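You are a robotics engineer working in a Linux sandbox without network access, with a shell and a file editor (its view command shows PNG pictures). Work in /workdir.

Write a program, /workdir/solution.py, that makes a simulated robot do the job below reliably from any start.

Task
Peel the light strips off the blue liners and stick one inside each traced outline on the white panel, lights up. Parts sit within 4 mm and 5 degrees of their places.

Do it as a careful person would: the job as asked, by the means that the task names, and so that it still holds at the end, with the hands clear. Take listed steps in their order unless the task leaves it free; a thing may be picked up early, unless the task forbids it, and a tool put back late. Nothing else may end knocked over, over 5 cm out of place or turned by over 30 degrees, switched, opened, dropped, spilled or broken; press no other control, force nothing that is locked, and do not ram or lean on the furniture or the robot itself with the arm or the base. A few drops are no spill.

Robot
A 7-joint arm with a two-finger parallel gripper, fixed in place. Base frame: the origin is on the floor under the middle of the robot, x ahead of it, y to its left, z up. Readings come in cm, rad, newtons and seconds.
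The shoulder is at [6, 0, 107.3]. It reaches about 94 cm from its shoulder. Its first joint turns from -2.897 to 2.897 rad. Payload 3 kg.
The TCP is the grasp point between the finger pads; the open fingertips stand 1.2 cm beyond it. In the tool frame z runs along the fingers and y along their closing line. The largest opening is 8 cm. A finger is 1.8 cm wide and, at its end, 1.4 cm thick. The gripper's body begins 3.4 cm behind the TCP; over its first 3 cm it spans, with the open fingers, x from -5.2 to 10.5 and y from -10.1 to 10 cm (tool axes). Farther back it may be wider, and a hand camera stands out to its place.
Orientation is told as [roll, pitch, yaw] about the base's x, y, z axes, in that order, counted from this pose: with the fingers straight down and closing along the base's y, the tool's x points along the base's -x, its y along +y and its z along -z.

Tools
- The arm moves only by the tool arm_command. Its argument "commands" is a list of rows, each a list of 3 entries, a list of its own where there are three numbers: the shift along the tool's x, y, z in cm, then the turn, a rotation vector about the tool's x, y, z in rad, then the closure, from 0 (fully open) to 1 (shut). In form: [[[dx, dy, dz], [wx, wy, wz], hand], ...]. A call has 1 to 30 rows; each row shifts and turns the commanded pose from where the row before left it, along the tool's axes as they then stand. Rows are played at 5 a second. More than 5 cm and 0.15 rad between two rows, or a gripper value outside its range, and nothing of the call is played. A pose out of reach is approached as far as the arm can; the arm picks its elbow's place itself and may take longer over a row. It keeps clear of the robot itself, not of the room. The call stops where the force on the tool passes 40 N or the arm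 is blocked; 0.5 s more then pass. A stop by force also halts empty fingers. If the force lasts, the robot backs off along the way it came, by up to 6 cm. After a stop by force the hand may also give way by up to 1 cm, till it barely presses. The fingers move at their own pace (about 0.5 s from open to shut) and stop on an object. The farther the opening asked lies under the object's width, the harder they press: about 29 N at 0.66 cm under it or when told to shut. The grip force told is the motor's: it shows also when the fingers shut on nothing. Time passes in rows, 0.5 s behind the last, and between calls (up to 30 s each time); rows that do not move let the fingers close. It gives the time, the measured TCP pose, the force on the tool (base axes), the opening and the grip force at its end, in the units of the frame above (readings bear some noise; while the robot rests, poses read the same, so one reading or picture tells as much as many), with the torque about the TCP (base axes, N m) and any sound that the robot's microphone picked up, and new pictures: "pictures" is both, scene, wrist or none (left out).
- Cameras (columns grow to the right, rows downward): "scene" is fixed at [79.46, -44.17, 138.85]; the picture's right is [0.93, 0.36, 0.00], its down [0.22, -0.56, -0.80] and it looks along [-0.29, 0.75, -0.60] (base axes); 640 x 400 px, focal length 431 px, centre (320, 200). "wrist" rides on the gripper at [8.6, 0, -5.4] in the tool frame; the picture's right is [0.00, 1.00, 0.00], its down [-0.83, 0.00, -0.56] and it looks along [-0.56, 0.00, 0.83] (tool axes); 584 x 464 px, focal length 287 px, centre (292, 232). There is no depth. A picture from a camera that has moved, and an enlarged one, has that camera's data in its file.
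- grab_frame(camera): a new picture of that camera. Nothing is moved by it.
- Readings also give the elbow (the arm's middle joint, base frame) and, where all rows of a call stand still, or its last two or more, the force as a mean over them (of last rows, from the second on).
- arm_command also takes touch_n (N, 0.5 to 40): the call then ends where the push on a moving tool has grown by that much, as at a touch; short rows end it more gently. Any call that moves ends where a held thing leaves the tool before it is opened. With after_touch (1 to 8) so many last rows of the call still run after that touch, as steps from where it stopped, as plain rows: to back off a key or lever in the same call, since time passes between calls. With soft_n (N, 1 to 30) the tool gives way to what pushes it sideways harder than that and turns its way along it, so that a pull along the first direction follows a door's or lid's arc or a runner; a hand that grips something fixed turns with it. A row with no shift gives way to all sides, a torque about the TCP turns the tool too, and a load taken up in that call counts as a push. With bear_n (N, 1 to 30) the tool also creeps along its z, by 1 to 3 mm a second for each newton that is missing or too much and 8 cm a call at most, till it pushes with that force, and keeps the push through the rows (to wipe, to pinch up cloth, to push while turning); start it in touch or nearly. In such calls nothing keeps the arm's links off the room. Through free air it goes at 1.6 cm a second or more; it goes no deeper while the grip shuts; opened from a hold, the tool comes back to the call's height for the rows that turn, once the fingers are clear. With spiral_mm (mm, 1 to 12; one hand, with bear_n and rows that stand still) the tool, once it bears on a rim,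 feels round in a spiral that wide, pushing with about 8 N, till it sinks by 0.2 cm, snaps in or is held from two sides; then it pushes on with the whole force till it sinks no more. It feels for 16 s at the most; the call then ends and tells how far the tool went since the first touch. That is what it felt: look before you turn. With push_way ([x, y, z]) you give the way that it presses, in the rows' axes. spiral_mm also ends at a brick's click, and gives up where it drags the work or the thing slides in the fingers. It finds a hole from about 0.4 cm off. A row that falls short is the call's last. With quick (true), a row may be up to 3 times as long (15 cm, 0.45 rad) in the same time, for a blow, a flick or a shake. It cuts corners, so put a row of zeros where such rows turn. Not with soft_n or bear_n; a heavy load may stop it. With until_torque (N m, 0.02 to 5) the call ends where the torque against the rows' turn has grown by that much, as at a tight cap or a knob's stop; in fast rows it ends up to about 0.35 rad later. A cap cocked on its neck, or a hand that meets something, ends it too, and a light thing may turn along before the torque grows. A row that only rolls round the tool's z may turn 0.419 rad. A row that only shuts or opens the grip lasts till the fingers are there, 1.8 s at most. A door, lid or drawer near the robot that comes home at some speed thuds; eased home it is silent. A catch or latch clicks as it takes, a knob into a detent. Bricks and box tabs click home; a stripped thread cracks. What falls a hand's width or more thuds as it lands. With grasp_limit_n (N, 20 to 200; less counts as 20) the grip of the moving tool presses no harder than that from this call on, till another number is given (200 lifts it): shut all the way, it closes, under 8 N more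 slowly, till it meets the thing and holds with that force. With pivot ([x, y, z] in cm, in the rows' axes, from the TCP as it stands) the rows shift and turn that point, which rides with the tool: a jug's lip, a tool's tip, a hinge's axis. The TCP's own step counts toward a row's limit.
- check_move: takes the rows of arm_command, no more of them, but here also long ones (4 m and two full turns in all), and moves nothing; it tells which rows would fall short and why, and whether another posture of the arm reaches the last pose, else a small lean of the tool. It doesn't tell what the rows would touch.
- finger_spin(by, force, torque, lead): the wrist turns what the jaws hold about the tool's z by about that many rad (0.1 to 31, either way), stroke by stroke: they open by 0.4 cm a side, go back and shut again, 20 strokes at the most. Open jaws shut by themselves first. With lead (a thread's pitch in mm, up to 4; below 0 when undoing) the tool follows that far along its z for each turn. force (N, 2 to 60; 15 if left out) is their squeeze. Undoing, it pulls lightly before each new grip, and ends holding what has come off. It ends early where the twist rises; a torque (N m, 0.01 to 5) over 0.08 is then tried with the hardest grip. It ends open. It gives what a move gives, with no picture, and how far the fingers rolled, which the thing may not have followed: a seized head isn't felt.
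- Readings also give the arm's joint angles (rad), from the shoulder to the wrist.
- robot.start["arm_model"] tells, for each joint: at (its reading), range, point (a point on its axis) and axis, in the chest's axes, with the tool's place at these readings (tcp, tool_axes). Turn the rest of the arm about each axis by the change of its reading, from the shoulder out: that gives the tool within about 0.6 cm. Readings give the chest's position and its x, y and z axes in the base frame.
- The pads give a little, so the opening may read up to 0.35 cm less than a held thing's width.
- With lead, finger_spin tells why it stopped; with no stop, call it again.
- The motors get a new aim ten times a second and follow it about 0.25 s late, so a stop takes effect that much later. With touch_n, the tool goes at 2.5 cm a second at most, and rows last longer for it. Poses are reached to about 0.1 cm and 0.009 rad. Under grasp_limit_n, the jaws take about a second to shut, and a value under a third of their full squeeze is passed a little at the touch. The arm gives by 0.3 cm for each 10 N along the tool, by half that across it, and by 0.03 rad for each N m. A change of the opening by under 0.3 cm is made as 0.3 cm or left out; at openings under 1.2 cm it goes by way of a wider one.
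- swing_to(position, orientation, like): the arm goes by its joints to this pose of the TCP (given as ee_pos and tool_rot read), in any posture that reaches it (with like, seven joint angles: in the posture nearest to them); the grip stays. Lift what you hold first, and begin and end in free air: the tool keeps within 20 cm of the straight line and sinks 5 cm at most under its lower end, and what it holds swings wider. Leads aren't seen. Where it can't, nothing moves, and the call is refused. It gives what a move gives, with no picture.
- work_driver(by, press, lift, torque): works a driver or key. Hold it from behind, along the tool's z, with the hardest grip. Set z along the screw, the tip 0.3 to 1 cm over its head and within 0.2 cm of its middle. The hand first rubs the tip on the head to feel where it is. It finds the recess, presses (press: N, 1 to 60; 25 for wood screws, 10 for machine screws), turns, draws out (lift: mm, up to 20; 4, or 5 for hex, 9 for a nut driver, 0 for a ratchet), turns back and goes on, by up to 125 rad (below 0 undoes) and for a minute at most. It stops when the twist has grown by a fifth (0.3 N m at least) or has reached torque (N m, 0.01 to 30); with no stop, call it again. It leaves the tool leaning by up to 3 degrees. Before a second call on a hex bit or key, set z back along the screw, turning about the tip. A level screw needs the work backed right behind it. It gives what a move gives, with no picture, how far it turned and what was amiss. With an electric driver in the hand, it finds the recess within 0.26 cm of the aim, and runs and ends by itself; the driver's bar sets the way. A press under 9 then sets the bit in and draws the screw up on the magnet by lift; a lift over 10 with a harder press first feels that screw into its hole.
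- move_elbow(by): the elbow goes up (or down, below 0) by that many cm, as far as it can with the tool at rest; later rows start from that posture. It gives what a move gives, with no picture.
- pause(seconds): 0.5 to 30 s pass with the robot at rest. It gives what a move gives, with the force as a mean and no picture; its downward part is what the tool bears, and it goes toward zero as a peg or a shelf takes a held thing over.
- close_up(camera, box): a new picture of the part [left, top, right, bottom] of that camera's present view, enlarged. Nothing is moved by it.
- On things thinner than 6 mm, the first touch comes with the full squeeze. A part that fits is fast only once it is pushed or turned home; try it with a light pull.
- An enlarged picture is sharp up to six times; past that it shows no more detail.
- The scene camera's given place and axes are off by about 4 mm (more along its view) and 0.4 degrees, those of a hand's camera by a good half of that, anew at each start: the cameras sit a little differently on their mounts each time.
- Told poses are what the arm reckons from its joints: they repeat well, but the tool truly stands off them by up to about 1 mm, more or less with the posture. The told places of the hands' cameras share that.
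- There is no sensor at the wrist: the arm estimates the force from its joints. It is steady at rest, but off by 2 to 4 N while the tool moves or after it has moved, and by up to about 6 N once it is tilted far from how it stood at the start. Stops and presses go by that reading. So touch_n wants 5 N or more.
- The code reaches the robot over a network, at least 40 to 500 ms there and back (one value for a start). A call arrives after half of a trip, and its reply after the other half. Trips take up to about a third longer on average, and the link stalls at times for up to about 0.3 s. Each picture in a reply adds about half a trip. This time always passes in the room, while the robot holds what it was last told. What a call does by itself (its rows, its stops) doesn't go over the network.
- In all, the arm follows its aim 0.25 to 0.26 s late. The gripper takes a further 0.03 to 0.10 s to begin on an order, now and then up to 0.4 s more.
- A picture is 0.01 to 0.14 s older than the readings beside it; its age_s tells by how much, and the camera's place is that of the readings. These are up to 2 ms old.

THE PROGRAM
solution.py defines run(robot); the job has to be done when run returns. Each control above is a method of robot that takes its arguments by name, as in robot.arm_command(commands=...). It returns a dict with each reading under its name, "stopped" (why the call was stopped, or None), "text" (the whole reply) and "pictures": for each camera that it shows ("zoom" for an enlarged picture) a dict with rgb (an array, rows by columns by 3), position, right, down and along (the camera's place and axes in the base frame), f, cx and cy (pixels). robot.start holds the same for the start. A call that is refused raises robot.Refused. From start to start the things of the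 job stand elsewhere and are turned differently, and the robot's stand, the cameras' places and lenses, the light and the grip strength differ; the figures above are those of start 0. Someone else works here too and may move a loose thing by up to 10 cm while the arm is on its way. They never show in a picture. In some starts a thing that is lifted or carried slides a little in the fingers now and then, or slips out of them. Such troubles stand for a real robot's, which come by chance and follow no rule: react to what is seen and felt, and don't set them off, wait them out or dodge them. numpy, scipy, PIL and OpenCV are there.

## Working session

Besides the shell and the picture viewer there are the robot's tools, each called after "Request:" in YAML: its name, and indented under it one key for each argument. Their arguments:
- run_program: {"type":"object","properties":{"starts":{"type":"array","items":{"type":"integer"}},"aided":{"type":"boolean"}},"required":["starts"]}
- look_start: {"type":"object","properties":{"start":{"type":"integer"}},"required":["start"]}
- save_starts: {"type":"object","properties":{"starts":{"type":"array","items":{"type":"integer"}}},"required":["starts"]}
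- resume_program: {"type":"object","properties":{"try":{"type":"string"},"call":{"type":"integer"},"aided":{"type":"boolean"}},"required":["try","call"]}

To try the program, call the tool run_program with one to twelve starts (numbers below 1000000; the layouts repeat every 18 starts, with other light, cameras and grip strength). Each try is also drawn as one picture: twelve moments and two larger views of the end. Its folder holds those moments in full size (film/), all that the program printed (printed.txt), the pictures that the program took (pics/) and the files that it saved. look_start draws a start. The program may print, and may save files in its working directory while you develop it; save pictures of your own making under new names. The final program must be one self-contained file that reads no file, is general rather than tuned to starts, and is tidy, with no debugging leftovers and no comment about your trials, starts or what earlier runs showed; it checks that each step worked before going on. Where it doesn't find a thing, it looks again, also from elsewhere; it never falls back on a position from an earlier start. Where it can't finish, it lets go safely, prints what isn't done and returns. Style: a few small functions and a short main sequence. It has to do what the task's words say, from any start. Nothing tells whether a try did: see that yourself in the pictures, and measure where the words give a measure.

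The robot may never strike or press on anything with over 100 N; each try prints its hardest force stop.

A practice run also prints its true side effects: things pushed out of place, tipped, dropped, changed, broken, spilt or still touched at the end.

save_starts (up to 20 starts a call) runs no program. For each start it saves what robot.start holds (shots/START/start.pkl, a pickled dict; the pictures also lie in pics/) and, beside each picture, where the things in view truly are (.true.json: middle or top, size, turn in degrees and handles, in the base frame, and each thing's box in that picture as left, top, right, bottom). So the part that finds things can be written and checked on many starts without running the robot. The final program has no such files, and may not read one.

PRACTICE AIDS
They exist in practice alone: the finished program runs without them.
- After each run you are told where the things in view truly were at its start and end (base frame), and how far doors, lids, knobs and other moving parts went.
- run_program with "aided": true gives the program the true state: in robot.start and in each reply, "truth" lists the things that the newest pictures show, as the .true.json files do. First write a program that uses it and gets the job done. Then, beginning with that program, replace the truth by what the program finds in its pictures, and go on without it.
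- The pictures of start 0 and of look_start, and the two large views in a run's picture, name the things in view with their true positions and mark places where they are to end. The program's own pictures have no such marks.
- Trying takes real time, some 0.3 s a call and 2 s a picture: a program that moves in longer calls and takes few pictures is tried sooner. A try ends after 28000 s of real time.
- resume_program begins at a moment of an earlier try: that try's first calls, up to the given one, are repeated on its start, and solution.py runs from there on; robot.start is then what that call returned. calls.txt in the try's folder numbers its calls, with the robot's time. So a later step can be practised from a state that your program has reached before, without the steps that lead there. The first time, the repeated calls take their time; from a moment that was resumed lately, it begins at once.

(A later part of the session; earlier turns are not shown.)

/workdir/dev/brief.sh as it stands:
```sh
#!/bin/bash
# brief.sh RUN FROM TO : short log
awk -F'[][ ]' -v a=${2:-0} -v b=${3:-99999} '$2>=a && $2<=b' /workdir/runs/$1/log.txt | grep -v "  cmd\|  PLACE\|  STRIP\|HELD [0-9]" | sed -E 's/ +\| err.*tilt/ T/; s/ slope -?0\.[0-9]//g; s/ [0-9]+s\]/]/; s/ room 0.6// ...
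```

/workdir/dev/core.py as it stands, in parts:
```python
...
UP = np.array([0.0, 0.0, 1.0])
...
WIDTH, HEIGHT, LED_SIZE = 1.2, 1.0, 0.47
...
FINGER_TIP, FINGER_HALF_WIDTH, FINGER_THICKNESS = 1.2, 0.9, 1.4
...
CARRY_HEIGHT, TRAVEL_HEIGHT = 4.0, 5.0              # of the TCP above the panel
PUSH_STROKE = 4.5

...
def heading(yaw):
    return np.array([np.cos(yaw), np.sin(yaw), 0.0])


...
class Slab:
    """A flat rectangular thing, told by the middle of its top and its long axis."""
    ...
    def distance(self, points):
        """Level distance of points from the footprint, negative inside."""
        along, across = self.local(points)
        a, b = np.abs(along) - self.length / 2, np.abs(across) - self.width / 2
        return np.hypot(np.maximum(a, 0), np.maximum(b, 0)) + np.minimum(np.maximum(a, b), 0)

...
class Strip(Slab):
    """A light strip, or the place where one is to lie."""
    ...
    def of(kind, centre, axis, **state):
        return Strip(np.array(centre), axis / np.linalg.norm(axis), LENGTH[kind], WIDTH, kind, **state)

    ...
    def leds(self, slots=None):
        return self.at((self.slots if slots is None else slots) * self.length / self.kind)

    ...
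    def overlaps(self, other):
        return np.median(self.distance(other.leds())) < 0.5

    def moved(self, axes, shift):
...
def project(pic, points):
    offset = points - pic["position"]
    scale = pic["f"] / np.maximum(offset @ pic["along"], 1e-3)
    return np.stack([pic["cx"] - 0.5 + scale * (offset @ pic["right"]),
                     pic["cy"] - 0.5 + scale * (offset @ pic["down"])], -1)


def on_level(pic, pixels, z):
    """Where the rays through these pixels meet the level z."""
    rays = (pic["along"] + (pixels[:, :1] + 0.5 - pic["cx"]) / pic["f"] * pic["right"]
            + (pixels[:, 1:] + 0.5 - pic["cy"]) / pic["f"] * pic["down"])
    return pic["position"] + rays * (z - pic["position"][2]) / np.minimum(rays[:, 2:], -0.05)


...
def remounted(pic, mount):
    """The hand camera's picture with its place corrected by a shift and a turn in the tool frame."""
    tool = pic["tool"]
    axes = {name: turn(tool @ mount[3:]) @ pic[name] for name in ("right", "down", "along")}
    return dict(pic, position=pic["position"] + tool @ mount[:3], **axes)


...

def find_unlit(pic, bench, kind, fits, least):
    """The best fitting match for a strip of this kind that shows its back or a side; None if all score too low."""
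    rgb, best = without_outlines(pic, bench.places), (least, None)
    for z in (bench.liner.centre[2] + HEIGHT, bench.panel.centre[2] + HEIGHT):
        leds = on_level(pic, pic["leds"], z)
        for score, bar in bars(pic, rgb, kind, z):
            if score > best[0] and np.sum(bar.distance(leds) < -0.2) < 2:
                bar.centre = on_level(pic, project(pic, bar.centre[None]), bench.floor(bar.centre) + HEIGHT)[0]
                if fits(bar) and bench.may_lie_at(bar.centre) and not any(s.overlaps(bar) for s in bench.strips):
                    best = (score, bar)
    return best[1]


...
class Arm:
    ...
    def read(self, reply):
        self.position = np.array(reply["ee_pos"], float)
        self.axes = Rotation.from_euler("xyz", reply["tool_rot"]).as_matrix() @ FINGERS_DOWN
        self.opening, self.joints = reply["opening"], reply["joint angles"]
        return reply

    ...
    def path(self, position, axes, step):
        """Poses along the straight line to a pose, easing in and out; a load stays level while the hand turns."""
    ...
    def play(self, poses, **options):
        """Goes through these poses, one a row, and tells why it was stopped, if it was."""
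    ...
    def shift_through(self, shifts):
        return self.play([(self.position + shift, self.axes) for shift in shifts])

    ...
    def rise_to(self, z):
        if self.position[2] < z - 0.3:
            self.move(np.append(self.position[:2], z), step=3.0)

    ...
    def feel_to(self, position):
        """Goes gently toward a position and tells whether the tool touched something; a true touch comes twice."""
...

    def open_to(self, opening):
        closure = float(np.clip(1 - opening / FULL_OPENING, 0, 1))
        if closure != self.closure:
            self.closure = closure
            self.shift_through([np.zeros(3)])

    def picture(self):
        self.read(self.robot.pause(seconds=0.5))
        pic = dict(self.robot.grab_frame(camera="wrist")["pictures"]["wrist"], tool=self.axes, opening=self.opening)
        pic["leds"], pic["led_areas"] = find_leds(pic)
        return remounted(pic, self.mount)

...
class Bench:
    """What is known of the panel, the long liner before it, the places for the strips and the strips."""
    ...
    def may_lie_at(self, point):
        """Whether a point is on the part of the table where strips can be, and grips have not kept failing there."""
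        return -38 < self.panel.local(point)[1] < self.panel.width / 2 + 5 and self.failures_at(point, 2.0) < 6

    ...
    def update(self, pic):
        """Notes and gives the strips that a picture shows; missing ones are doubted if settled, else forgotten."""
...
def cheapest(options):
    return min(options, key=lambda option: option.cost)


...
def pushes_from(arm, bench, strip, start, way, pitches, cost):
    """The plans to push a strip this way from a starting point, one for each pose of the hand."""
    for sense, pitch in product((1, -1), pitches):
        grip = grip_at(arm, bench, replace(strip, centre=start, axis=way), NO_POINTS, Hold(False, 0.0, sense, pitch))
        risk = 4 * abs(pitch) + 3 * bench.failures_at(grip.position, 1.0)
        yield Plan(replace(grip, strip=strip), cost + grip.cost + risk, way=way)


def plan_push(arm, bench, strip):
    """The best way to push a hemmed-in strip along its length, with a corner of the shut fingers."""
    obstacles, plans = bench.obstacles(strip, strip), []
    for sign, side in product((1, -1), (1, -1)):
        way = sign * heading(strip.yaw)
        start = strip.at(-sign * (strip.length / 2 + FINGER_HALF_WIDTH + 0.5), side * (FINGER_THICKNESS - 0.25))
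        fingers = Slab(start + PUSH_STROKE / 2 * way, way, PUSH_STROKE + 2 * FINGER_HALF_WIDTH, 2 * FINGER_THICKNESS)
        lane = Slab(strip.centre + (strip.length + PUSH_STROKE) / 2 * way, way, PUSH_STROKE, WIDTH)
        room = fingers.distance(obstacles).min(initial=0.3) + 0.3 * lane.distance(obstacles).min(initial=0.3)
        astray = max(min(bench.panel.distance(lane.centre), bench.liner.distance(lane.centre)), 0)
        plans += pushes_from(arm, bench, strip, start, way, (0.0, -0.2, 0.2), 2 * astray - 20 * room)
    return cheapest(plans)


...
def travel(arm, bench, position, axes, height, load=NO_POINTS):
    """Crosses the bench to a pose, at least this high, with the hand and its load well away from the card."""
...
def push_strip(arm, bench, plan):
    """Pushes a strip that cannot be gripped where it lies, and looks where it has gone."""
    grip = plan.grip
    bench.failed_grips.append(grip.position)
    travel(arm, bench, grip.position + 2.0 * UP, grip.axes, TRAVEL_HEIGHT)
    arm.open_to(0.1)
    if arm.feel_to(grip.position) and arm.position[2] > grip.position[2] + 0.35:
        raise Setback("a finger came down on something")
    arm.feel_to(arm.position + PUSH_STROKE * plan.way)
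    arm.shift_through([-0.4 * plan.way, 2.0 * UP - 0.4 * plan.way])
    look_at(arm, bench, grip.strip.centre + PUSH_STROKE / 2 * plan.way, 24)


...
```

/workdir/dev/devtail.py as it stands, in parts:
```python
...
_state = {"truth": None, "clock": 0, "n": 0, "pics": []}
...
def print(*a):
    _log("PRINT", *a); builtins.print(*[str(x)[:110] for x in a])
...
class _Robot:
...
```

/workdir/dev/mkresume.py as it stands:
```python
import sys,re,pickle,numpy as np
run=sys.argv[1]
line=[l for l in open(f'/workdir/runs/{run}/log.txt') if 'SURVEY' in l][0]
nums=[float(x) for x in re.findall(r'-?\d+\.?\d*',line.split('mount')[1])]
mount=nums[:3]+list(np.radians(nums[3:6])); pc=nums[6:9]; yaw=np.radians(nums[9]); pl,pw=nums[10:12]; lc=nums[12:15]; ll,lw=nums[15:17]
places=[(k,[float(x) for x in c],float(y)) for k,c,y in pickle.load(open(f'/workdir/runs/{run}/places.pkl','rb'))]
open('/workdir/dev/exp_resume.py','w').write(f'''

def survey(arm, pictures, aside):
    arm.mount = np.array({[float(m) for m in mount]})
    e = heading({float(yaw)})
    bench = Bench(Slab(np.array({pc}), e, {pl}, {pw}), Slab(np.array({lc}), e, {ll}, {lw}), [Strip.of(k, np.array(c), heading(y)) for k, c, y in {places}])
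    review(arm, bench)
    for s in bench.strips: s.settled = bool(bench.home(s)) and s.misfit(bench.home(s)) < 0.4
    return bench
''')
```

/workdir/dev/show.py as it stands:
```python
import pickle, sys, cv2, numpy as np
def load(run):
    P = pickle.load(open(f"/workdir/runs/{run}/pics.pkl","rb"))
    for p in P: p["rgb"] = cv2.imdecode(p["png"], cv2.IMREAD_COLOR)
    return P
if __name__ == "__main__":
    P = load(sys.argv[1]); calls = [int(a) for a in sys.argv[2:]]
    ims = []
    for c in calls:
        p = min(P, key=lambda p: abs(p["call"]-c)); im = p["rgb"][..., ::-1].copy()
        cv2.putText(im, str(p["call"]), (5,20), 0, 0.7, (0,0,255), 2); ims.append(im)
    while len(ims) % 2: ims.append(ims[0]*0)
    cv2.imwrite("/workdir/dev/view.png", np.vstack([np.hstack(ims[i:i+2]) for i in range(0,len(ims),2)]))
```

```bash
cd /workdir && bash dev/brief.sh 026_start65 0 400 170; n=$(grep PUSH runs/026_start65/log.txt | head -1 | sed -E 's/^\[([0-9]+).*/\1/'); awk -F'[][ ]' -v n=$n '$2>=n-4 && $2<=n+16' runs/026_start65/log.txt | cut -c1-190
```

```text
[10] REVIEW open 13 map 11
[10] SEARCH for [17, 7]
[13] UNLIT 7[64.8 41.2 75.9] 43.5 T 0
[56] SEARCH ended [] ['7[64.8 41.2 75.9] 43.5 T 0']
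[60] INSPECT 7[88.7 15.3 74.9] -89.6 lit T 0 misfit 32.8 map 14 
[60] PUSH 7[88.7 15.3 74.9] -89.6 from [90.3 14.1 75.5] way [-1. -0.0 -0. ] pitch 0.4 cost 23.6
[76] INSPECT 7[88.6 15.3 74.9] -89.7 lit T 0 misfit 32.8 map 14 
[76] PUSH 7[88.6 15.3 74.9] -89.7 from [90.3 12.8 75.5] way [-1. -0.0 -0. ] pitch 0.4 cost 24.0
[93] INSPECT 7[88.6 15.3 74.9] -89.6 lit T 0 misfit 32.8 map 14 
[93] PUSH 7[88.6 15.3 74.9] -89.6 from [90.3 11.6 75.5] way [-1. -0.0 -0. ] pitch 0.4 cost 24.4
[109] INSPECT 7[88.6 15.3 74.9] -89.6 lit T 0 misfit 32.8 map 14 
[109] PUSH 7[88.6 15.3 74.9] -89.6 from [90.2 15.3 75.5] way [-1. -0.0 -0. ] pitch 0.5 cost 24.6
[125] INSPECT 7[88.1 15.3 74.9] -89.2 lit T 0 misfit 32.5 map 14 
[125] PUSH 7[88.1 15.3 74.9] -89.2 from [89.8 16.6 75.5] way [-1. -0.0 -0. ] pitch 0.4 cost 23.7
[141] INSPECT 7[88.1 15.3 74.9] -89.2 lit T 0 misfit 32.5 map 14 
[141] PUSH 7[88.1 15.3 74.9] -89.2 from [89.9 10.3 75.6 ] way [-1. -0.0 -0. ] pitch 0.4 cost 24.0
[158] INSPECT 7[85.4 15.7 74.9] 72.1 lit T 0 misfit 29.0 map 14 
[158] TAKE 7[85.4 15.7 74.9] 72.1 cost 3.1 side offset -2.5 pitch -12 roll 0 goal PLACE 7[69.4 37. 75.9] 45.0
[177] INSPECT 7[69.3 36.9 75.9] 44.9 lit T 0 misfit 0.1 map 14 
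[180] INSPECT 17[75.0 20.0 75.2] -134.9 lit T 0 misfit 49.0 map 14 
[180] TAKE 17[75.0 20.0 75.2] -134.9 cost 0.8 side goal PLACE 17[50.0 42.4 75.9] 135.1
[199] INSPECT 17[49.9 42.3 75.9 ] 135.5 lit T 0 misfit 0.2 map 14 
[199] TAKE 17[49.9 42.3 75.9 ] 135.5 cost 0.9 side goal PLACE 17[50.0 42.4 75.9] 135.1
[218] INSPECT 17[50.0 42.4 75.9 ] 135.0 lit T 0 misfit 0.0 map 14 
[228] REVIEW open 0 map 14
[234] PRINT 13 of 13 outlines hold their strips.
[56 440s] SEARCH ended [] ['7[64.88 41.27 75.92] yaw 43.5 slope 0.0 | err [-1.02  0.77 -0.08] -1.5 tilt 0']
[57 443s]   cmd 1 [71.72, 20.34, 93.22] [-0.002, 0.297, 0.538] F [0.3, -0.2, -0.8] op 2.46 q [0.346, 0.771, -0.04, 1.234, -0.038, 1.424, -0.215] 
[58 449s]   cmd 28 [87.61, 15.06, 81.46] [-0.002, 0.237, -3.135] F [0.2, -1.3, -0.5] op 2.46 q [0.019, 1.204, 0.319, 0.913, -0.433, 0.841, -2.787] 
[60 450s] INSPECT 7[88.71 15.38 74.97] yaw -89.6 slope -0.2 lit  | err [ 0.01  0.08 -0.03] 0.4 tilt 0 misfit 32.86 map 14 
[60 450s] PUSH 7[88.71 15.38 74.97] yaw -89.6 slope -0.2 from [90.36 14.14 75.59] way [-1.   -0.01 -0.  ] pitch 0.48 cost 23.6
[61 452s]   cmd 3 [90.36, 14.2, 79.91] [0.007, 0.478, -3.128] F [-0.4, -0.3, -1.5] op 2.46 q [0.031, 1.239, 0.237, 0.963, -0.524, 0.515, -2.695] 
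[62 453s]   cmd 1 [90.34, 14.09, 77.49] [-0.002, 0.483, -3.131] F [0.8, -0.9, -0.3] op 2.46 q [0.035, 1.3, 0.234, 0.92, -0.525, 0.49, -2.698] 
[63 454s]   cmd 1 [90.4, 14.09, 77.55] [-0.002, 0.485, -3.131] F [0.3, -1.4, 0.0] op 0.0 q [0.035, 1.302, 0.234, 0.913, -0.524, 0.494, -2.7] 
[64 457s]   cmd 10 [90.39, 14.12, 75.64] [0.0, 0.485, -3.131] F [0.5, -1.8, -0.3] op 0.0 q [0.044, 1.36, 0.23, 0.857, -0.522, 0.49, -2.705] 
[65 459s]   cmd 23 [89.86, 14.13, 75.73] [-0.002, 0.485, -3.131] F [3.4, -1.6, 0.8] op 0.0 q [0.038, 1.323, 0.223, 0.922, -0.534, 0.463, -2.684] stopped in row 6: the force on the tool chang
[66 460s]   cmd 20 [89.85, 14.15, 75.74] [-0.002, 0.485, -3.131] F [2.6, -1.7, 1.7] op 0.0 q [0.038, 1.323, 0.223, 0.923, -0.534, 0.463, -2.683] stopped in row 3: the force on the tool chang
[67 461s]   cmd 2 [90.26, 14.2, 77.6] [-0.002, 0.485, -3.131] F [0.1, -0.8, -1.2] op 0.0 q [0.033, 1.293, 0.234, 0.929, -0.529, 0.487, -2.693] 
[68 462s]   cmd 4 [90.27, 14.04, 86.94] [-0.007, 0.482, -3.135] F [0.1, -0.5, -1.4] op 0.0 q [-0.007, 1.084, 0.278, 1.079, -0.517, 0.559, -2.702] 
[69 464s]   cmd 1 [90.22, 14.1, 86.93] [-0.007, 0.483, -3.135] F [0.4, -0.9, -0.9] op 7.96 q [-0.005, 1.08, 0.278, 1.082, -0.518, 0.557, -2.7] 
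[70 470s]   cmd 27 [81.7, 12.93, 94.82] [-0.002, -0.148, 0.485] F [0.9, -1.2, -0.9] op 7.96 q [0.19, 0.744, -0.042, 1.321, 0.091, 0.937, -0.372] 
[73 473s]   cmd 1 [81.68, 12.92, 94.83] [-0.004, -0.148, 0.487] F [0.9, -0.9, -1.2] op 2.44 q [0.19, 0.744, -0.042, 1.323, 0.091, 0.937, -0.374] 
[74 479s]   cmd 25 [87.7, 15.25, 81.47] [-0.005, 0.239, -3.137] F [0.3, -0.2, 0.0] op 2.44 q [0.016, 1.215, 0.335, 0.897, -0.445, 0.85, -2.786] 
[76 480s] INSPECT 7[88.68 15.36 74.96] yaw -89.7 slope -0.1 lit  | err [-0.02  0.06 -0.04] 0.3 tilt 0 misfit 32.85 map 14 
[76 480s] PUSH 7[88.68 15.36 74.96] yaw -89.7 slope -0.1 from [90.34 12.87 75.58] way [-1.   -0.01 -0.  ] pitch 0.48 cost 24.0
```

```bash
cd /workdir && cat > dev/exp_rake.py <<'E'


def _truth7():
    T = _state["truth"]; T = T if isinstance(T, list) else T["things"]
    return [(t["centre"], t["yaw"], t["tilt"]) for t in T if abs(t["size"][0]-11) < .1 and t["centre"][0] > 72]
def review(arm, bench): pass
_sv = survey
def run(robot):
    robot = _Robot(robot); arm = Arm(robot); bench = _sv(arm, None, 0)
    strip = Strip.of(7, [88.7, 15.3, 74.95], heading(np.pi / 2))
    for slope, stroke in VARIANTS:
        way = heading(strip.yaw + np.pi / 2); way *= -np.sign(way[0])
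        plan = cheapest(list(pushes_from(arm, bench, strip, strip.centre - 2.2 * way, way, (0.48, -0.48), 0)))
        g = plan.grip
        travel(arm, bench, g.position + 2.0 * UP, g.axes, TRAVEL_HEIGHT); arm.open_to(0.1); arm.feel_to(g.position)
        p0 = arm.position
        arm.feel_to(arm.position + 0.4 * way)
        t = arm.feel_to(arm.position + stroke * (way + slope * UP))
        went = arm.position - p0
        arm.shift_through([-0.4 * way, 2.0 * UP - 0.4 * way]); arm.rise_to(84); arm.open_to(3); arm.picture()
        T = _truth7(); builtins.print(slope, "touched", t, "went", went, T)
        strip = Strip.of(7, np.array(T[0][0]) + 0.45 * UP, heading(np.radians(T[0][1])))
VARIANTS = [(0.05, 3), (0.1, 3), (0.2, 3)]
E
cat dev/core.py dev/devtail.py dev/exp_resume.py dev/exp_rake.py > solution.py && python3 -m py_compile solution.py
```

```text
(no output)
```

Request:
resume_program:
  try: "025_start65"
  call: 289
  aided: true

```text
start 65: the program ran to its end; ended at 421 s after 38 calls; force stops 0; side effects: none; picture: runs/027_start65/film.png
truly, at the start (base frame, cm): long light strip middle [21.3, 58.1, 74.5], turned 15.0 degrees; long light strip middle [82.5, 13.9, 74.5], turned -91.0 degrees; long light strip middle [34.0, 49.9, 74.8], turned -74.0 degrees; long light strip middle [48.1, 32.2, 74.8], turned -129.0 degrees; long light strip middle [21.2, 43.7, 74.5], turned -44.0 degrees; long light strip middle [59.4, 13.4, 74.8], turned -91.0 degrees; long light strip middle [41.1, 36.3, 74.8], turned 45.0 degrees; long light strip middle [50.0, 27.4, 74.8], turned 45.0 degrees; long light strip middle [38.1, 39.3, 74.8], turned 45.0 degrees; short light strip middle [27.6, 47.5, 74.8], turned -26.0 degrees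; short light strip middle [58.2, 24.3, 74.8], turned -61.0 degrees; short light strip middle [44.0, 34.4, 74.8], turned 61.0 degrees; underline light strip middle [75.1, 20.0, 74.8], turned 45.0 degrees
truly, at the end (base frame, cm): long light strip middle [41.5, 64.8, 75.5], turned 61.0 degrees; long light strip middle [86.6, 15.3, 74.5], turned -90.0 degrees; long light strip middle [55.8, 50.6, 75.5], turned -136.0 degrees; long light strip middle [51.1, 55.1, 75.5], turned -150.0 degrees; long light strip middle [44.8, 61.6, 75.5], turned -151.0 degrees; long light strip middle [48.0, 58.3, 75.5], turned -119.0 degrees; long light strip middle [59.4, 46.9, 75.5], turned 45.0 degrees; long light strip middle [62.7, 43.7, 75.5], turned 77.0 degrees; long light strip middle [65.9, 40.5, 75.5], turned 45.0 degrees; short light strip middle [75.4, 37.9, 75.5], turned -45.0 degrees; short light strip middle [71.9, 34.5, 75.5], turned -45.0 degrees; short light strip middle [68.4, 30.9, 75.5], turned -45.0 degrees; underline light strip middle [75.1, 20.0, 74.8], turned 45.0 degrees
0.05 touched True went [-0.99  0.03  0.22] [([88.2, 15.3, 74.5], -90.0, 0)]
0.1 touched True went [-1.04  0.02  0.19] [([87.7, 15.3, 74.5], -90.0, 0)]
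0.2 touched True went [-1.29 -0.13  0.3 ] [([86.6, 15.3, 74.5], -90.0, 0)]
```

```bash
cd /workdir && grep cmd runs/027_start65/log.txt | sed -n '4,12p;26,34p' | cut -c1-110; python3 - <<'E'
s=open('/workdir/dev/exp_rake.py').read()
a=s.index("        arm.feel_to(arm.position + 0.4 * way)"); b=s.index("        went =")
s=s[:a]+'''        F = []
        if slope == "plain":
            for i in range(1, 7):
                arm.play([(p0 + (i - 0.5) * 0.4 * way, g.axes), (p0 + i * 0.4 * way, g.axes)]); F.append((np.round(arm.position - p0, 2).tolist(), robot.pause(seconds=0.5)["ft_force"]))
        elif slope == "saw":
            poses = []
            for i in range(3):
                b = p0 + 0.3 * way + 0.8 * i * way
                poses += [b, b, b + 0.33 * (way + 0.4 * UP), b + 0.66 * (way + 0.4 * UP), b + 1.0 * (way + 0.4 * UP), b + 0.8 * way + 0.4 * UP]
            arm.play([(p, g.axes) for p in poses], touch_n=10)
        else:
            arm.play(arm.path(p0 + 3 * way, g.axes, 0.25), touch_n=slope)
        t = F
'''+s[b:]
s=s.replace("VARIANTS = [(0.05, 3), (0.1, 3), (0.2, 3)]",'VARIANTS = [("saw", 3), (14, 3), ("plain", 3)]')
open('/workdir/dev/exp_rake.py','w').write(s)
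E
cat dev/core.py dev/devtail.py dev/exp_resume.py dev/exp_rake.py > solution.py && python3 -m py_compile solution.py
```

```text
[4 381s]   cmd 11 [90.31, 15.27, 75.57] [-0.005, 0.485, 3.138] F [0.0, -1.5, -0.1] op 0.0 q [0.049, 1.375, 0.2
[5 382s]   cmd 3 [89.96, 15.29, 75.61] [-0.005, 0.485, 3.138] F [0.7, -0.8, -0.8] op 0.0 q [0.044, 1.349, 0.25
[6 384s]   cmd 16 [89.32, 15.27, 75.86] [-0.005, 0.487, 3.138] F [2.2, -0.8, 0.3] op 0.0 q [0.038, 1.304, 0.23
[7 385s]   cmd 12 [89.32, 15.3, 75.79] [-0.005, 0.487, 3.138] F [2.2, -1.0, 0.4] op 0.0 q [0.038, 1.306, 0.241
[8 386s]   cmd 2 [89.7, 15.37, 77.64] [-0.005, 0.485, 3.138] F [0.0, -1.4, -0.2] op 0.0 q [0.033, 1.276, 0.251
[9 388s]   cmd 3 [89.69, 15.4, 83.94] [-0.005, 0.485, 3.138] F [-1.2, -1.7, -0.9] op 0.0 q [0.009, 1.129, 0.27
[10 388s]   cmd 1 [89.66, 15.33, 84.0] [-0.005, 0.485, 3.138] F [-1.1, -1.4, -0.7] op 2.99 q [0.007, 1.126, 0.
[13 391s]   cmd 2 [89.88, 15.3, 79.98] [0.002, 0.48, 3.142] F [0.0, -1.9, -0.3] op 2.99 q [0.026, 1.229, 0.262
[14 392s]   cmd 1 [89.83, 15.29, 77.51] [0.002, 0.48, -3.142] F [-0.1, -1.0, -0.7] op 2.99 q [0.035, 1.29, 0.2
[30 412s]   cmd 16 [88.86, 15.15, 75.8] [0.002, 0.48, 3.142] F [2.7, -1.5, 1.7] op 0.0 q [0.031, 1.283, 0.239,
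[31 414s]   cmd 15 [88.72, 15.23, 75.72] [0.0, 0.485, -3.142] F [-0.4, -2.0, -1.3] op 0.0 q [0.033, 1.278, 0.2
[32 415s]   cmd 15 [88.14, 15.15, 75.83] [-0.005, 0.478, 3.138] F [1.9, -1.5, -0.6] op 0.0 q [0.024, 1.248, 0.
[33 417s]   cmd 12 [88.05, 15.16, 75.86] [-0.005, 0.478, 3.138] F [-1.3, -0.5, -0.6] op 0.0 q [0.024, 1.244, 0
[34 418s]   cmd 2 [88.38, 15.24, 77.71] [-0.005, 0.476, 3.14] F [0.6, -1.2, -0.2] op 0.0 q [0.017, 1.213, 0.24
[35 419s]   cmd 3 [88.38, 15.27, 84.08] [-0.005, 0.478, 3.138] F [0.1, -3.0, -0.4] op 0.0 q [-0.009, 1.073, 0.
[36 420s]   cmd 1 [88.38, 15.28, 84.08] [-0.005, 0.478, 3.138] F [0.1, -2.9, -0.6] op 2.99 q [-0.009, 1.073, 0
```

Request:
resume_program:
  try: "025_start65"
  call: 289
  aided: true

```text
start 65: the program ran to its end; ended at 424 s after 41 calls; force stops 0; side effects: none; picture: runs/028_start65/film.png
truly, at the start (base frame, cm): long light strip middle [21.3, 58.1, 74.5], turned 15.0 degrees; long light strip middle [82.5, 13.9, 74.5], turned -91.0 degrees; long light strip middle [34.0, 49.9, 74.8], turned -74.0 degrees; long light strip middle [48.1, 32.2, 74.8], turned -129.0 degrees; long light strip middle [21.2, 43.7, 74.5], turned -44.0 degrees; long light strip middle [59.4, 13.4, 74.8], turned -91.0 degrees; long light strip middle [41.1, 36.3, 74.8], turned 45.0 degrees; long light strip middle [50.0, 27.4, 74.8], turned 45.0 degrees; long light strip middle [38.1, 39.3, 74.8], turned 45.0 degrees; short light strip middle [27.6, 47.5, 74.8], turned -26.0 degrees; short light strip middle [58.2, 24.3, 74.8], turned -61.0 degrees; short light strip middle [44.0, 34.4, 74.8], turned 61.0 degrees; underline light strip middle [75.1, 20.0, 74.8], turned 45.0 degrees
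truly, at the end (base frame, cm): long light strip middle [41.5, 64.8, 75.5], turned 61.0 degrees; long light strip middle [83.9, 15.4, 74.5], turned -90.0 degrees; long light strip middle [55.8, 50.6, 75.5], turned -136.0 degrees; long light strip middle [51.1, 55.1, 75.5], turned -150.0 degrees; long light strip middle [44.8, 61.6, 75.5], turned -151.0 degrees; long light strip middle [48.0, 58.3, 75.5], turned -119.0 degrees; long light strip middle [59.4, 46.9, 75.5], turned 45.0 degrees; long light strip middle [62.7, 43.7, 75.5], turned 77.0 degrees; long light strip middle [65.9, 40.5, 75.5], turned 45.0 degrees; short light strip middle [75.4, 37.9, 75.5], turned -45.0 degrees; short light strip middle [71.9, 34.5, 75.5], turned -45.0 degrees; short light strip middle [68.4, 30.9, 75.5], turned -45.0 degrees; underline light strip middle [75.1, 20.0, 74.8], turned 45.0 degrees
saw touched [] went [-2.69  0.04  0.42] [([86.4, 15.3, 74.5], -90.0, 0)]
14 touched [] went [-0.64 -0.1   0.36] [([85.6, 15.4, 74.5], -90.0, 0)]
plain touched [([-0.35, 0.01, -0.04], [0.3, -1.5, -1.2]), ([-0.76, -0.09, 0.17], [4.4, -1.3, 0.0]), ([-0.85, -0.07, 0.26], [11.7, -2.1, 1.9]), ([-1.95, 0.09, -0.08], [4.1, -2.5, 3.6]), ([-1.98, 0.07, -0.08], [2.2, -1.4, 2.6]), ([-2.16, -0.01, 0.09], [13.6, -0.6, 2.3])] went [-2.16 -0.01  0.09] [([83.9, 15.4, 74.5], -90.0, 0)]
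```

```bash
cd /workdir && python3 - <<'E'
p='dev/core.py'; s=open(p).read()
def sub(a,b):
    global s
    assert s.count(a)==1,(s.count(a),a)
    s=s.replace(a,b)
sub('''    def open_to(self, opening):''','''    def push(self, way):
        """Pushes something along in short, rising strokes, so that it does not wedge under a leaning finger."""
        stroke = np.outer([0, 0, 0.33, 0.66, 1.0, 0.8], way) + np.outer([0, 0, 0.13, 0.26, 0.4, 0.4], UP)
        starts = self.position + np.outer(np.arange(0, PUSH_DISTANCE - 1.0, 0.8), way)
        self.play([(start + shift, self.axes) for start in starts for shift in stroke], touch_n=10)
        self.shift_through([-0.4 * way, 2.0 * UP - 0.4 * way])

    def open_to(self, opening):''')
sub('''    arm.feel_to(arm.position + PUSH_STROKE * plan.way)
    arm.shift_through([-0.4 * plan.way, 2.0 * UP - 0.4 * plan.way])
''','''    arm.push(plan.way)
''')
s=s.replace("PUSH_STROKE","PUSH_DISTANCE")
sub('''        fingers = Slab(start + PUSH_DISTANCE / 2 * way, way, PUSH_DISTANCE + 2 * FINGER_HALF_WIDTH, 2 * FINGER_THICKNESS)
''','''        swept = Slab(start + PUSH_DISTANCE / 2 * way, way, PUSH_DISTANCE + 2 * FINGER_HALF_WIDTH, 2 * FINGER_THICKNESS)
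''')
sub("room = fingers.distance(obstacles)","room = swept.distance(obstacles)")
open(p,'w').write(s)
E
awk 'length>120{print FNR": "$0}' dev/core.py; cat dev/core.py dev/devtail.py dev/exp_resume.py > solution.py && python3 -m py_compile solution.py
```

```text
(no output)
```

Request:
resume_program:
  try: "025_start65"
  call: 289
  aided: true

```text
start 65: the program ran to its end; ended at 575 s after 152 calls; force stops 0; side effects: none; picture: runs/029_start65/film.png
truly, at the start (base frame, cm): long light strip middle [21.3, 58.1, 74.5], turned 15.0 degrees; long light strip middle [82.5, 13.9, 74.5], turned -91.0 degrees; long light strip middle [34.0, 49.9, 74.8], turned -74.0 degrees; long light strip middle [48.1, 32.2, 74.8], turned -129.0 degrees; long light strip middle [21.2, 43.7, 74.5], turned -44.0 degrees; long light strip middle [59.4, 13.4, 74.8], turned -91.0 degrees; long light strip middle [41.1, 36.3, 74.8], turned 45.0 degrees; long light strip middle [50.0, 27.4, 74.8], turned 45.0 degrees; long light strip middle [38.1, 39.3, 74.8], turned 45.0 degrees; short light strip middle [27.6, 47.5, 74.8], turned -26.0 degrees; short light strip middle [58.2, 24.3, 74.8], turned -61.0 degrees; short light strip middle [44.0, 34.4, 74.8], turned 61.0 degrees; underline light strip middle [75.1, 20.0, 74.8], turned 45.0 degrees
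truly, at the end (base frame, cm): long light strip middle [41.5, 64.8, 75.5], turned 61.0 degrees; long light strip middle [69.3, 36.9, 75.5], turned -135.0 degrees; long light strip middle [55.8, 50.6, 75.5], turned -136.0 degrees; long light strip middle [51.1, 55.1, 75.5], turned -150.0 degrees; long light strip middle [44.8, 61.6, 75.5], turned -151.0 degrees; long light strip middle [48.0, 58.3, 75.5], turned -119.0 degrees; long light strip middle [59.4, 46.9, 75.5], turned 45.0 degrees; long light strip middle [62.7, 43.7, 75.5], turned 77.0 degrees; long light strip middle [65.9, 40.5, 75.5], turned 45.0 degrees; short light strip middle [75.4, 37.9, 75.5], turned -45.0 degrees; short light strip middle [71.9, 34.5, 75.5], turned -45.0 degrees; short light strip middle [68.4, 30.9, 75.5], turned -45.0 degrees; underline light strip middle [50.1, 42.3, 75.5], turned -45.0 degrees
13 of 13 outlines hold their strips.
```

```bash
cd /workdir && bash dev/brief.sh 029_start65 0 400 170; python3 dev/score.py 029_start65; python3 dev/mkresume.py 024_start54 && cat dev/core.py dev/devtail.py dev/exp_resume.py > solution.py && python3 -m py_compile solution.py
```

```text
[10] REVIEW open 13 map 11
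[10] SEARCH for [17, 7]
[13] UNLIT 7[64.8 41.2 75.9] -135.8 T 0
[55] SEARCH ended [] ['7[64.8 41.2 75.9] -135.8 T 0']
[59] INSPECT 7[88.7 15.3 74.9] -89.5 lit T 0 misfit 32.8 map 14 
[59] PUSH 7[88.7 15.3 74.9] -89.5 from [90.3 14.1 75.5] way [-1. -0.0 -0. ] pitch 0.4 cost 23.6
[77] INSPECT 7[87.6 15.4 74.8] -90.7 lit T 0 misfit 32.0 map 14 
[77] TAKE 7[87.6 15.4 74.8] -90.7 cost 7.8 side offset 3.0 pitch -4 roll -12 goal PLACE 7[69.4 37. 75.9] -135.0 room 0.3
[96] INSPECT 7[69.3 37.0 75.9] -135.2 lit T 0 misfit 0.1 map 14 
[99] INSPECT 17[75.0 20.0 75.1] -135.0 lit T 0 misfit 49.0 map 14 
[99] TAKE 17[75.0 20.0 75.1] -135.0 cost 0.8 side goal PLACE 17[50.0 42.4 75.9] 135.1
[118] INSPECT 17[49.9 42.3 75.9 ] 134.7 lit T 0 misfit 0.2 map 14 
[118] TAKE 17[49.9 42.3 75.9 ] 134.7 cost 0.9 side goal PLACE 17[50.0 42.4 75.9] 135.1
[137] INSPECT 17[50.0 42.3 75.9] 135.4 lit T 0 misfit 0.1 map 14 
[147] REVIEW open 0 map 14
[152] PRINT 13 of 13 outlines hold their strips.
029_start65 OK  n=13 origin 5.5,65.4 bias [-0.02 -0.02] worst 0.17 cm (#3) 1.0 deg z [75.5]
```

Request:
resume_program:
  try: "024_start54"
  call: 273
  aided: true

```text
start 54: the program ran to its end; ended at 761 s after 185 calls; force stops 0; side effects: none; picture: runs/030_start54/film.png
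truly, at the start (base frame, cm): long light strip middle [29.8, 47.6, 74.8], turned 45.0 degrees; long light strip middle [57.3, 23.8, 74.8], turned 52.0 degrees; long light strip middle [25.9, 54.4, 74.7], turned 132.0 degrees; long light strip middle [39.7, 37.5, 74.8], turned 45.0 degrees; long light strip middle [49.1, 27.7, 74.8], turned 78.0 degrees; long light strip middle [57.1, 9.5, 74.5], turned -37.0 degrees; long light strip middle [45.5, 21.2, 74.5], turned -49.0 degrees; long light strip middle [61.1, 15.6, 74.8], turned -76.0 degrees; long light strip middle [35.6, 38.8, 74.8], turned -132.0 degrees; short light strip middle [23.5, 46.7, 74.7], turned -127.0 degrees; short light strip middle [81.2, 25.3, 74.5], turned 30.0 degrees; short light strip middle [73.7, 16.9, 74.7], turned -31.0 degrees; underline light strip middle [87.0, 14.9, 74.7], turned 71.0 degrees
truly, at the end (base frame, cm): long light strip middle [66.1, 40.2, 75.5], turned 77.0 degrees; long light strip middle [73.0, 33.4, 75.5], turned 45.0 degrees; long light strip middle [69.4, 36.9, 75.5], turned 45.0 degrees; long light strip middle [45.0, 61.3, 75.5], turned 61.0 degrees; long light strip middle [54.8, 51.6, 75.5], turned 30.0 degrees; long light strip middle [63.0, 43.5, 75.5], turned 45.0 degrees; long light strip middle [59.4, 47.0, 75.5], turned 45.0 degrees; long light strip middle [51.5, 54.9, 75.5], turned -119.0 degrees; long light strip middle [48.3, 58.0, 75.5], turned -151.0 degrees; short light strip middle [75.4, 30.8, 75.5], turned 135.0 degrees; short light strip middle [72.0, 27.3, 75.5], turned -45.0 degrees; short light strip middle [78.9, 34.5, 75.5], turned -44.0 degrees; underline light strip middle [53.6, 38.7, 75.5], turned 135.0 degrees; lettering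 leaflet middle [72.2, 67.6, 87.3], turned -47.0 degrees
stopped in row 3: the held thing left the tool; the commanded pose is now the measured one; looking again
13 of 13 outlines hold their strips.
```

```bash
cd /workdir && bash dev/brief.sh 030_start54 0 400 170; python3 dev/score.py 030_start54
```

```text
[9] REVIEW open 13 map 10
[9] SEARCH for [17, 7, 3]
[12] UNLIT 7[68.4 37.6 75.9] -135.7 T 0
[51] SEARCH ended [] ['7[68.4 37.6 75.9] -135.7 T 0']
[55] INSPECT 3[33.8 43.2 75.2] -45.5 lit T 0 misfit 41.1 map 14 
[55] TAKE 3[33.8 43.2 75.2] -45.5 cost 0.9 side goal PLACE 3[75.3 30.8 75.9] -45.0
[74] INSPECT 3[75.3 30.7 75.9] -45.4 lit T 0 misfit 0.1 map 14 
[77] INSPECT 3[81.1 25.1 74.9] 29.8 lit T 0 misfit 11.1 map 14 
[77] PUSH 3[81.1 25.1 74.9] 29.8 from [78.3 22.2 75.7 ] way [0.8 0.5 0. ] pitch 0.0 cost -1.2
[92] INSPECT 3[83.9 27.3 74.9] -142.8 lit T 0 misfit 12.0 map 14 
[92] TAKE 3[83.9 27.3 74.9] -142.8 cost 7.3 side room 0.2 offset -0.5 pitch -16 roll 0 goal PLACE 3[71.9 27.4 75.9] 135.0
[112] INSPECT 3[71.9 27.3 75.9] -45.2 lit T 0 misfit 0.1 map 14 
[115] INSPECT 7[57.2 23.7 75.1] 52.3 lit T 0 misfit 17.9 map 14 
[115] TAKE 7[57.2 23.7 75.1] 52.3 cost 1.2 side offset 2.5 goal PLACE 7[72.8 33.3 75.9] 45.0
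[134] INSPECT 7[72.9 33.3 75.9] 45.2 lit T 0 misfit 0.0 map 14 
[137] INSPECT 17[87.0 14.9 75.0] -108.8 lit T 2 misfit 52.0 map 14 
[137] TAKE 17[87.0 14.9 75.0] -108.8 cost 5.0 side offset 5.0 pitch -12 roll 0 goal PLACE 17[53.6 38.7 75.9] -45.0
[142] PRINT stopped in row 3: the held thing left the tool; the commanded pose is now the measured one; looking again
[144] SEARCH for [17]
[149] SEARCH ended [] ['7[68.4 37.6 75.9] -135.7 T 0']
[153] INSPECT 17[86.8 14.6 75.0] -110.3 lit T 2 misfit 52.2 map 14 
[153] TAKE 17[86.8 14.6 75.0] -110.3 cost 4.5 side offset 4.0 pitch -12 roll 0 goal PLACE 17[53.6 38.7 75.9] -45.0
[172] INSPECT 17[53.5 38.6 75.9] 135.1 lit T 0 misfit 0.1 map 14 
[182] REVIEW open 0 map 14
[185] PRINT 13 of 13 outlines hold their strips.
030_start54 OK  n=13 origin 10.5,65.4 bias [-0.02 -0.01] worst 0.14 cm (#12) 1.0 deg z [75.5]
```

```bash
cd /workdir && python3 - <<'E'
p='dev/core.py'; s=open(p).read()
def sub(a,b):
    global s
    assert s.count(a)==1,(s.count(a),a)
    s=s.replace(a,b)
sub('''        return np.median(self.distance(other.leds())) < 0.5
''','''        return min(np.median(self.distance(other.leds())), np.median(other.distance(self.leds()))) < 0.5
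''')
sub('''def find_unlit(pic, bench, kind, fits, least):''','''def belongs_to(strip, bar, pic):
    """Whether a bar in the picture is merely the top or a side of this strip."""
    halfway_down = on_level(pic, project(pic, bar.leds()), strip.centre[2] - HEIGHT / 2)
    return strip.overlaps(bar) or np.median(strip.distance(halfway_down)) < 0.25


def find_unlit(pic, bench, kind, fits, least):''')
sub("not any(s.overlaps(bar) for s in bench.strips):","not any(belongs_to(s, bar, pic) for s in bench.strips):")
open(p,'w').write(s)
E
awk 'length>120{print FNR": "$0}' dev/core.py
cat > dev/phantomtest.py <<'E'
import sys,re; sys.path.insert(0,'/workdir/dev')
from core import *
from show import load
import pickle
np.set_printoptions(suppress=True, precision=1)
def bench_of(run):
    line=[l for l in open(f'/workdir/runs/{run}/log.txt') if 'SURVEY' in l][0]
    n=[float(x) for x in re.findall(r'-?\d+\.?\d*',line.split('mount')[1])]
    e=heading(np.radians(n[9]))
    return Bench(Slab(np.array(n[6:9]),e,*n[10:12]),Slab(np.array(n[12:15]),e,*n[15:17]),[Strip.of(k,c,heading(y)) for k,c,y in pickle.load(open(f'/workdir/runs/{run}/places.pkl','rb'))]), np.array(n[:3]+list(np.radians(n[3:6])))
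for base,run,upto in (("025_start65","029_start65",13),("024_start54","030_start54",12)):
    b,_=bench_of(base)
    for p in load(run):
        if p["call"]<=upto: b.update(p); last=p
    print(run,len(b.strips),find_unlit(last,b,7,lambda x:True,0.42))
b,m=bench_of("025_start65")
for p in load("025_start65"):
    if p["call"]<=34: b.update(remounted(p,m) if p["call"]<=25 else p)
print(len(b.strips),sorted(s.kind for s in b.strips))
b,m=bench_of("025_start66")
for p in load("025_start66"):
    if 34<p["call"]<=358: b.update(p); last=p
b.strips=[s for s in b.strips if s.kind!=17]
u=find_unlit(last,b,17,lambda x:True,0.42); print("real unlit underline:",u and (u.centre,np.degrees(u.yaw)))
E
python3 dev/phantomtest.py; bash dev/brief.sh 025_start46 150 262 150; bash dev/brief.sh 025_start46 340 400 150
```

```text
534:                 if fits(bar) and bench.may_lie_at(bar.centre) and not any(belongs_to(s, bar, pic) for s in bench.strips):
029_start65 11 None
030_start54 10 None
13 [3, 3, 3, 7, 7, 7, 7, 7, 7, 7, 7, 7, 17]
real unlit underline: (array([78.2, 21.6, 74.9]), np.float64(16.962601980339375))
[154] INSPECT 7[59.4 54.0 75.9] 44.9 lit T 0 misfit 0.1 map 14 
[157] INSPECT 7[59.4 20.8 75.2] 60.3 lit T 0 misfit 23.9 map 14 
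[157] TAKE 7[59.4 20.8 75.2] 60.3 cost 0.2 side goal PLACE 7[62.9 50.4 75.9] 44.9
[163] PRINT stopped in row 3: the held thing left the tool; the commanded pose is now the measured one; looking again
[169] INSPECT 7[29.9 43.2 74.9] 129.8 lit T 0 misfit 33.4 map 13 
[169] TAKE 7[29.9 43.2 74.9] 129.8 cost 0.5 side goal PLACE 7[62.9 50.4 75.9] 44.9
[188] INSPECT 7[62.8 50.4 75.9] -135.1 lit T 0 misfit 0.0 map 13 
[191] INSPECT 7[22.3 59.3 74.9 ] 37.7 lit T 0 misfit 25.5 map 13 
[191] TAKE 7[22.3 59.3 74.9 ] 37.7 cost 0.5 side goal PLACE 7[66.1 47.2 75.9] 77.0
[210] INSPECT 7[66.1 47.2 75.9] -103.0 lit T 0 misfit 0.0 map 13 
[213] INSPECT 7[67.6 16.6 75.1] 44.2 lit T 0 misfit 24.4 map 14 
[213] TAKE 7[67.6 16.6 75.1] 44.2 cost 1.6 side offset 2.5 pitch -4 roll 0 goal PLACE 7[69.4 43.9 75.9] 44.8
[239] PRINT the arm did not reach its aim; looking again
[243] INSPECT 7[59.6 23.1 75.2] 58.7 lit T 0 misfit 21.8 map 14 
[243] TAKE 7[59.6 23.1 75.2] 58.7 cost 0.4 side offset 0.5 goal PLACE 7[69.4 43.9 75.9] 44.8
[262] INSPECT 7[69.4 43.9 75.9] 44.9 lit T 0 misfit 0.0 map 14 
[353] INSPECT 3[72.0 34.4 75.8] -45.0 lit T 0 misfit 0.0 map 14 
[359] INSPECT None None misfit None map 13 expected 7[85.3 27.1 76.6] -108.0
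[362] INSPECT 7[41.2 43.1 75.2 ] -44.8 lit T 0 misfit 25.8 map 13 
[362] TAKE 7[41.2 43.1 75.2 ] -44.8 cost 2.0 side offset 2.5 goal PLACE 7[72.9 40.4 75.9] -135.1
[381] INSPECT 7[72.9 40.3 75.9] 45.0 lit T 0 misfit 0.0 map 13 
[384] INSPECT 17[86.4 26.8 75.2] -107.7 slope -1.2 lit T 2 misfit 49.4 map 13 
[384] TAKE 17[86.4 26.8 75.2] -107.7 slope -1.2 cost 6.2 side offset 9.0 pitch -8 roll 0 goal PLACE 17[53.6 45.8 75.9] -45.0
```

```bash
cd /workdir && python3 - <<'E'
p='dev/core.py'; s=open(p).read()
def sub(a,b):
    global s
    assert s.count(a)==1,(s.count(a),a)
    s=s.replace(a,b)
sub('''                if fits(bar) and bench.may_lie_at(bar.centre) and not any(belongs_to(s, bar, pic) for s in bench.strips):
''','''                known = any(belongs_to(strip, bar, pic) for strip in bench.strips)
                if fits(bar) and bench.may_lie_at(bar.centre) and not known:
''')
open(p,'w').write(s)
E
cat dev/exp_scramble.py; cat dev/core.py dev/devtail.py dev/exp_scramble.py > solution.py && python3 -m py_compile solution.py
```

```text
# ======== experiment: overturn strips, then do the job ========
def scramble(robot, jobs):
    arm = Arm(robot); p0, a0 = arm.position, arm.axes
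    bench = survey(arm, robot.start["pictures"], 0.0)
    rng = np.random.default_rng(int(abs(p0[0]) * 1000)); done = []
    for kind, rolls, where in jobs(rng):
        try:
            cands = [s for s in bench.strips if s.kind == kind and s.lit and all(s.misfit(d) > 3 for d in done)]
            if not cands: continue
            strip = min(cands, key=lambda s: abs(bench.liner.local(s.centre)[0]))
            for k in range(rolls + 1):
                arm.straighten(bench.panel.centre[2] + 30)
                strip.lit = strip.lit and k == 0
                seen = inspect(arm, bench, grip_at(arm, bench, strip, np.zeros((0, 3)), plan_move(arm, bench, replace(strip, lit=False), bench.free_spot(strip)).grip.hold))
                _log("SCRAMBLE", kind, k, "of", rolls, _s(seen), seen and seen.lit)
                if not seen: break
                strip = seen
                if k < rolls:
                    goal = bench.rolling_spot(strip)
                else:
                    for _ in range(3000):
                        v = {"panel": rng.uniform(-9, 8), "liner": rng.uniform(-23, -13), "edge": rng.uniform(-12, -8)}[where]
                        p = bench.panel.at(rng.uniform(-26, 20), v); p[2] = bench.floor(p) + HEIGHT
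                        goal = Strip.of(kind, p, heading(rng.uniform(-3.14, 3.14)))
                        on_panel = bench.panel.distance(goal.rim()).min() < 0.3
                        if on_panel: goal.centre[2] = bench.panel.centre[2] + HEIGHT
                        if all(goal.distance(s.rim()).min() > 2.2 for s in bench.strips if s is not strip) and bench.panel.local(goal.ends)[1].max() < 10 and bench.panel.local(goal.ends)[1].min() > -25 and (where != "liner" or not on_panel): break
                    done.append(goal)
                strip.lit = False
                plan = plan_move(arm, bench, strip, goal)
                if not np.isfinite(plan.cost): _log("SCRAMBLE no plan"); break
                held = take(arm, bench, plan.grip); _log("SCRAMBLE opening", arm.opening); carry(arm, bench, held, plan.release)
                (roll_over if k < rolls else put_down)(arm, bench, held, plan.release)
                strip = bench.strips[-1]; bench.tries.clear()
        except Setback as e:
            _log("SCRAMBLE setback", e); let_go(arm, bench)
    let_go(arm, bench)
    _log("SCRAMBLED", [_s(d) for d in done])
    bench.strips = [s for s in bench.strips if all(s.misfit(d) > 2.5 for d in done if d.kind == s.kind)]
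    return arm, bench

def _jobs(rng):
    jobs = [(7, r, w) for r, w in zip(rng.permutation([1, 2, 3]), ("panel", "panel", "edge"))]
    jobs += [(3, r, w) for r, w in zip(rng.permutation([1, 2, 3]), ("panel", "liner"))]
    return jobs + [(17, rng.integers(1, 4), "liner")]

_survey = survey
def run(robot):
    global survey
    try:
        r = _Robot(robot)
        arm0, bench = scramble(r, _jobs)
        def survey(arm, pictures, aside):
            arm.__dict__.update(arm0.__dict__); return bench
        _run(r)
    finally: pickle.dump(_state["pics"], open("pics.pkl", "wb"))
```

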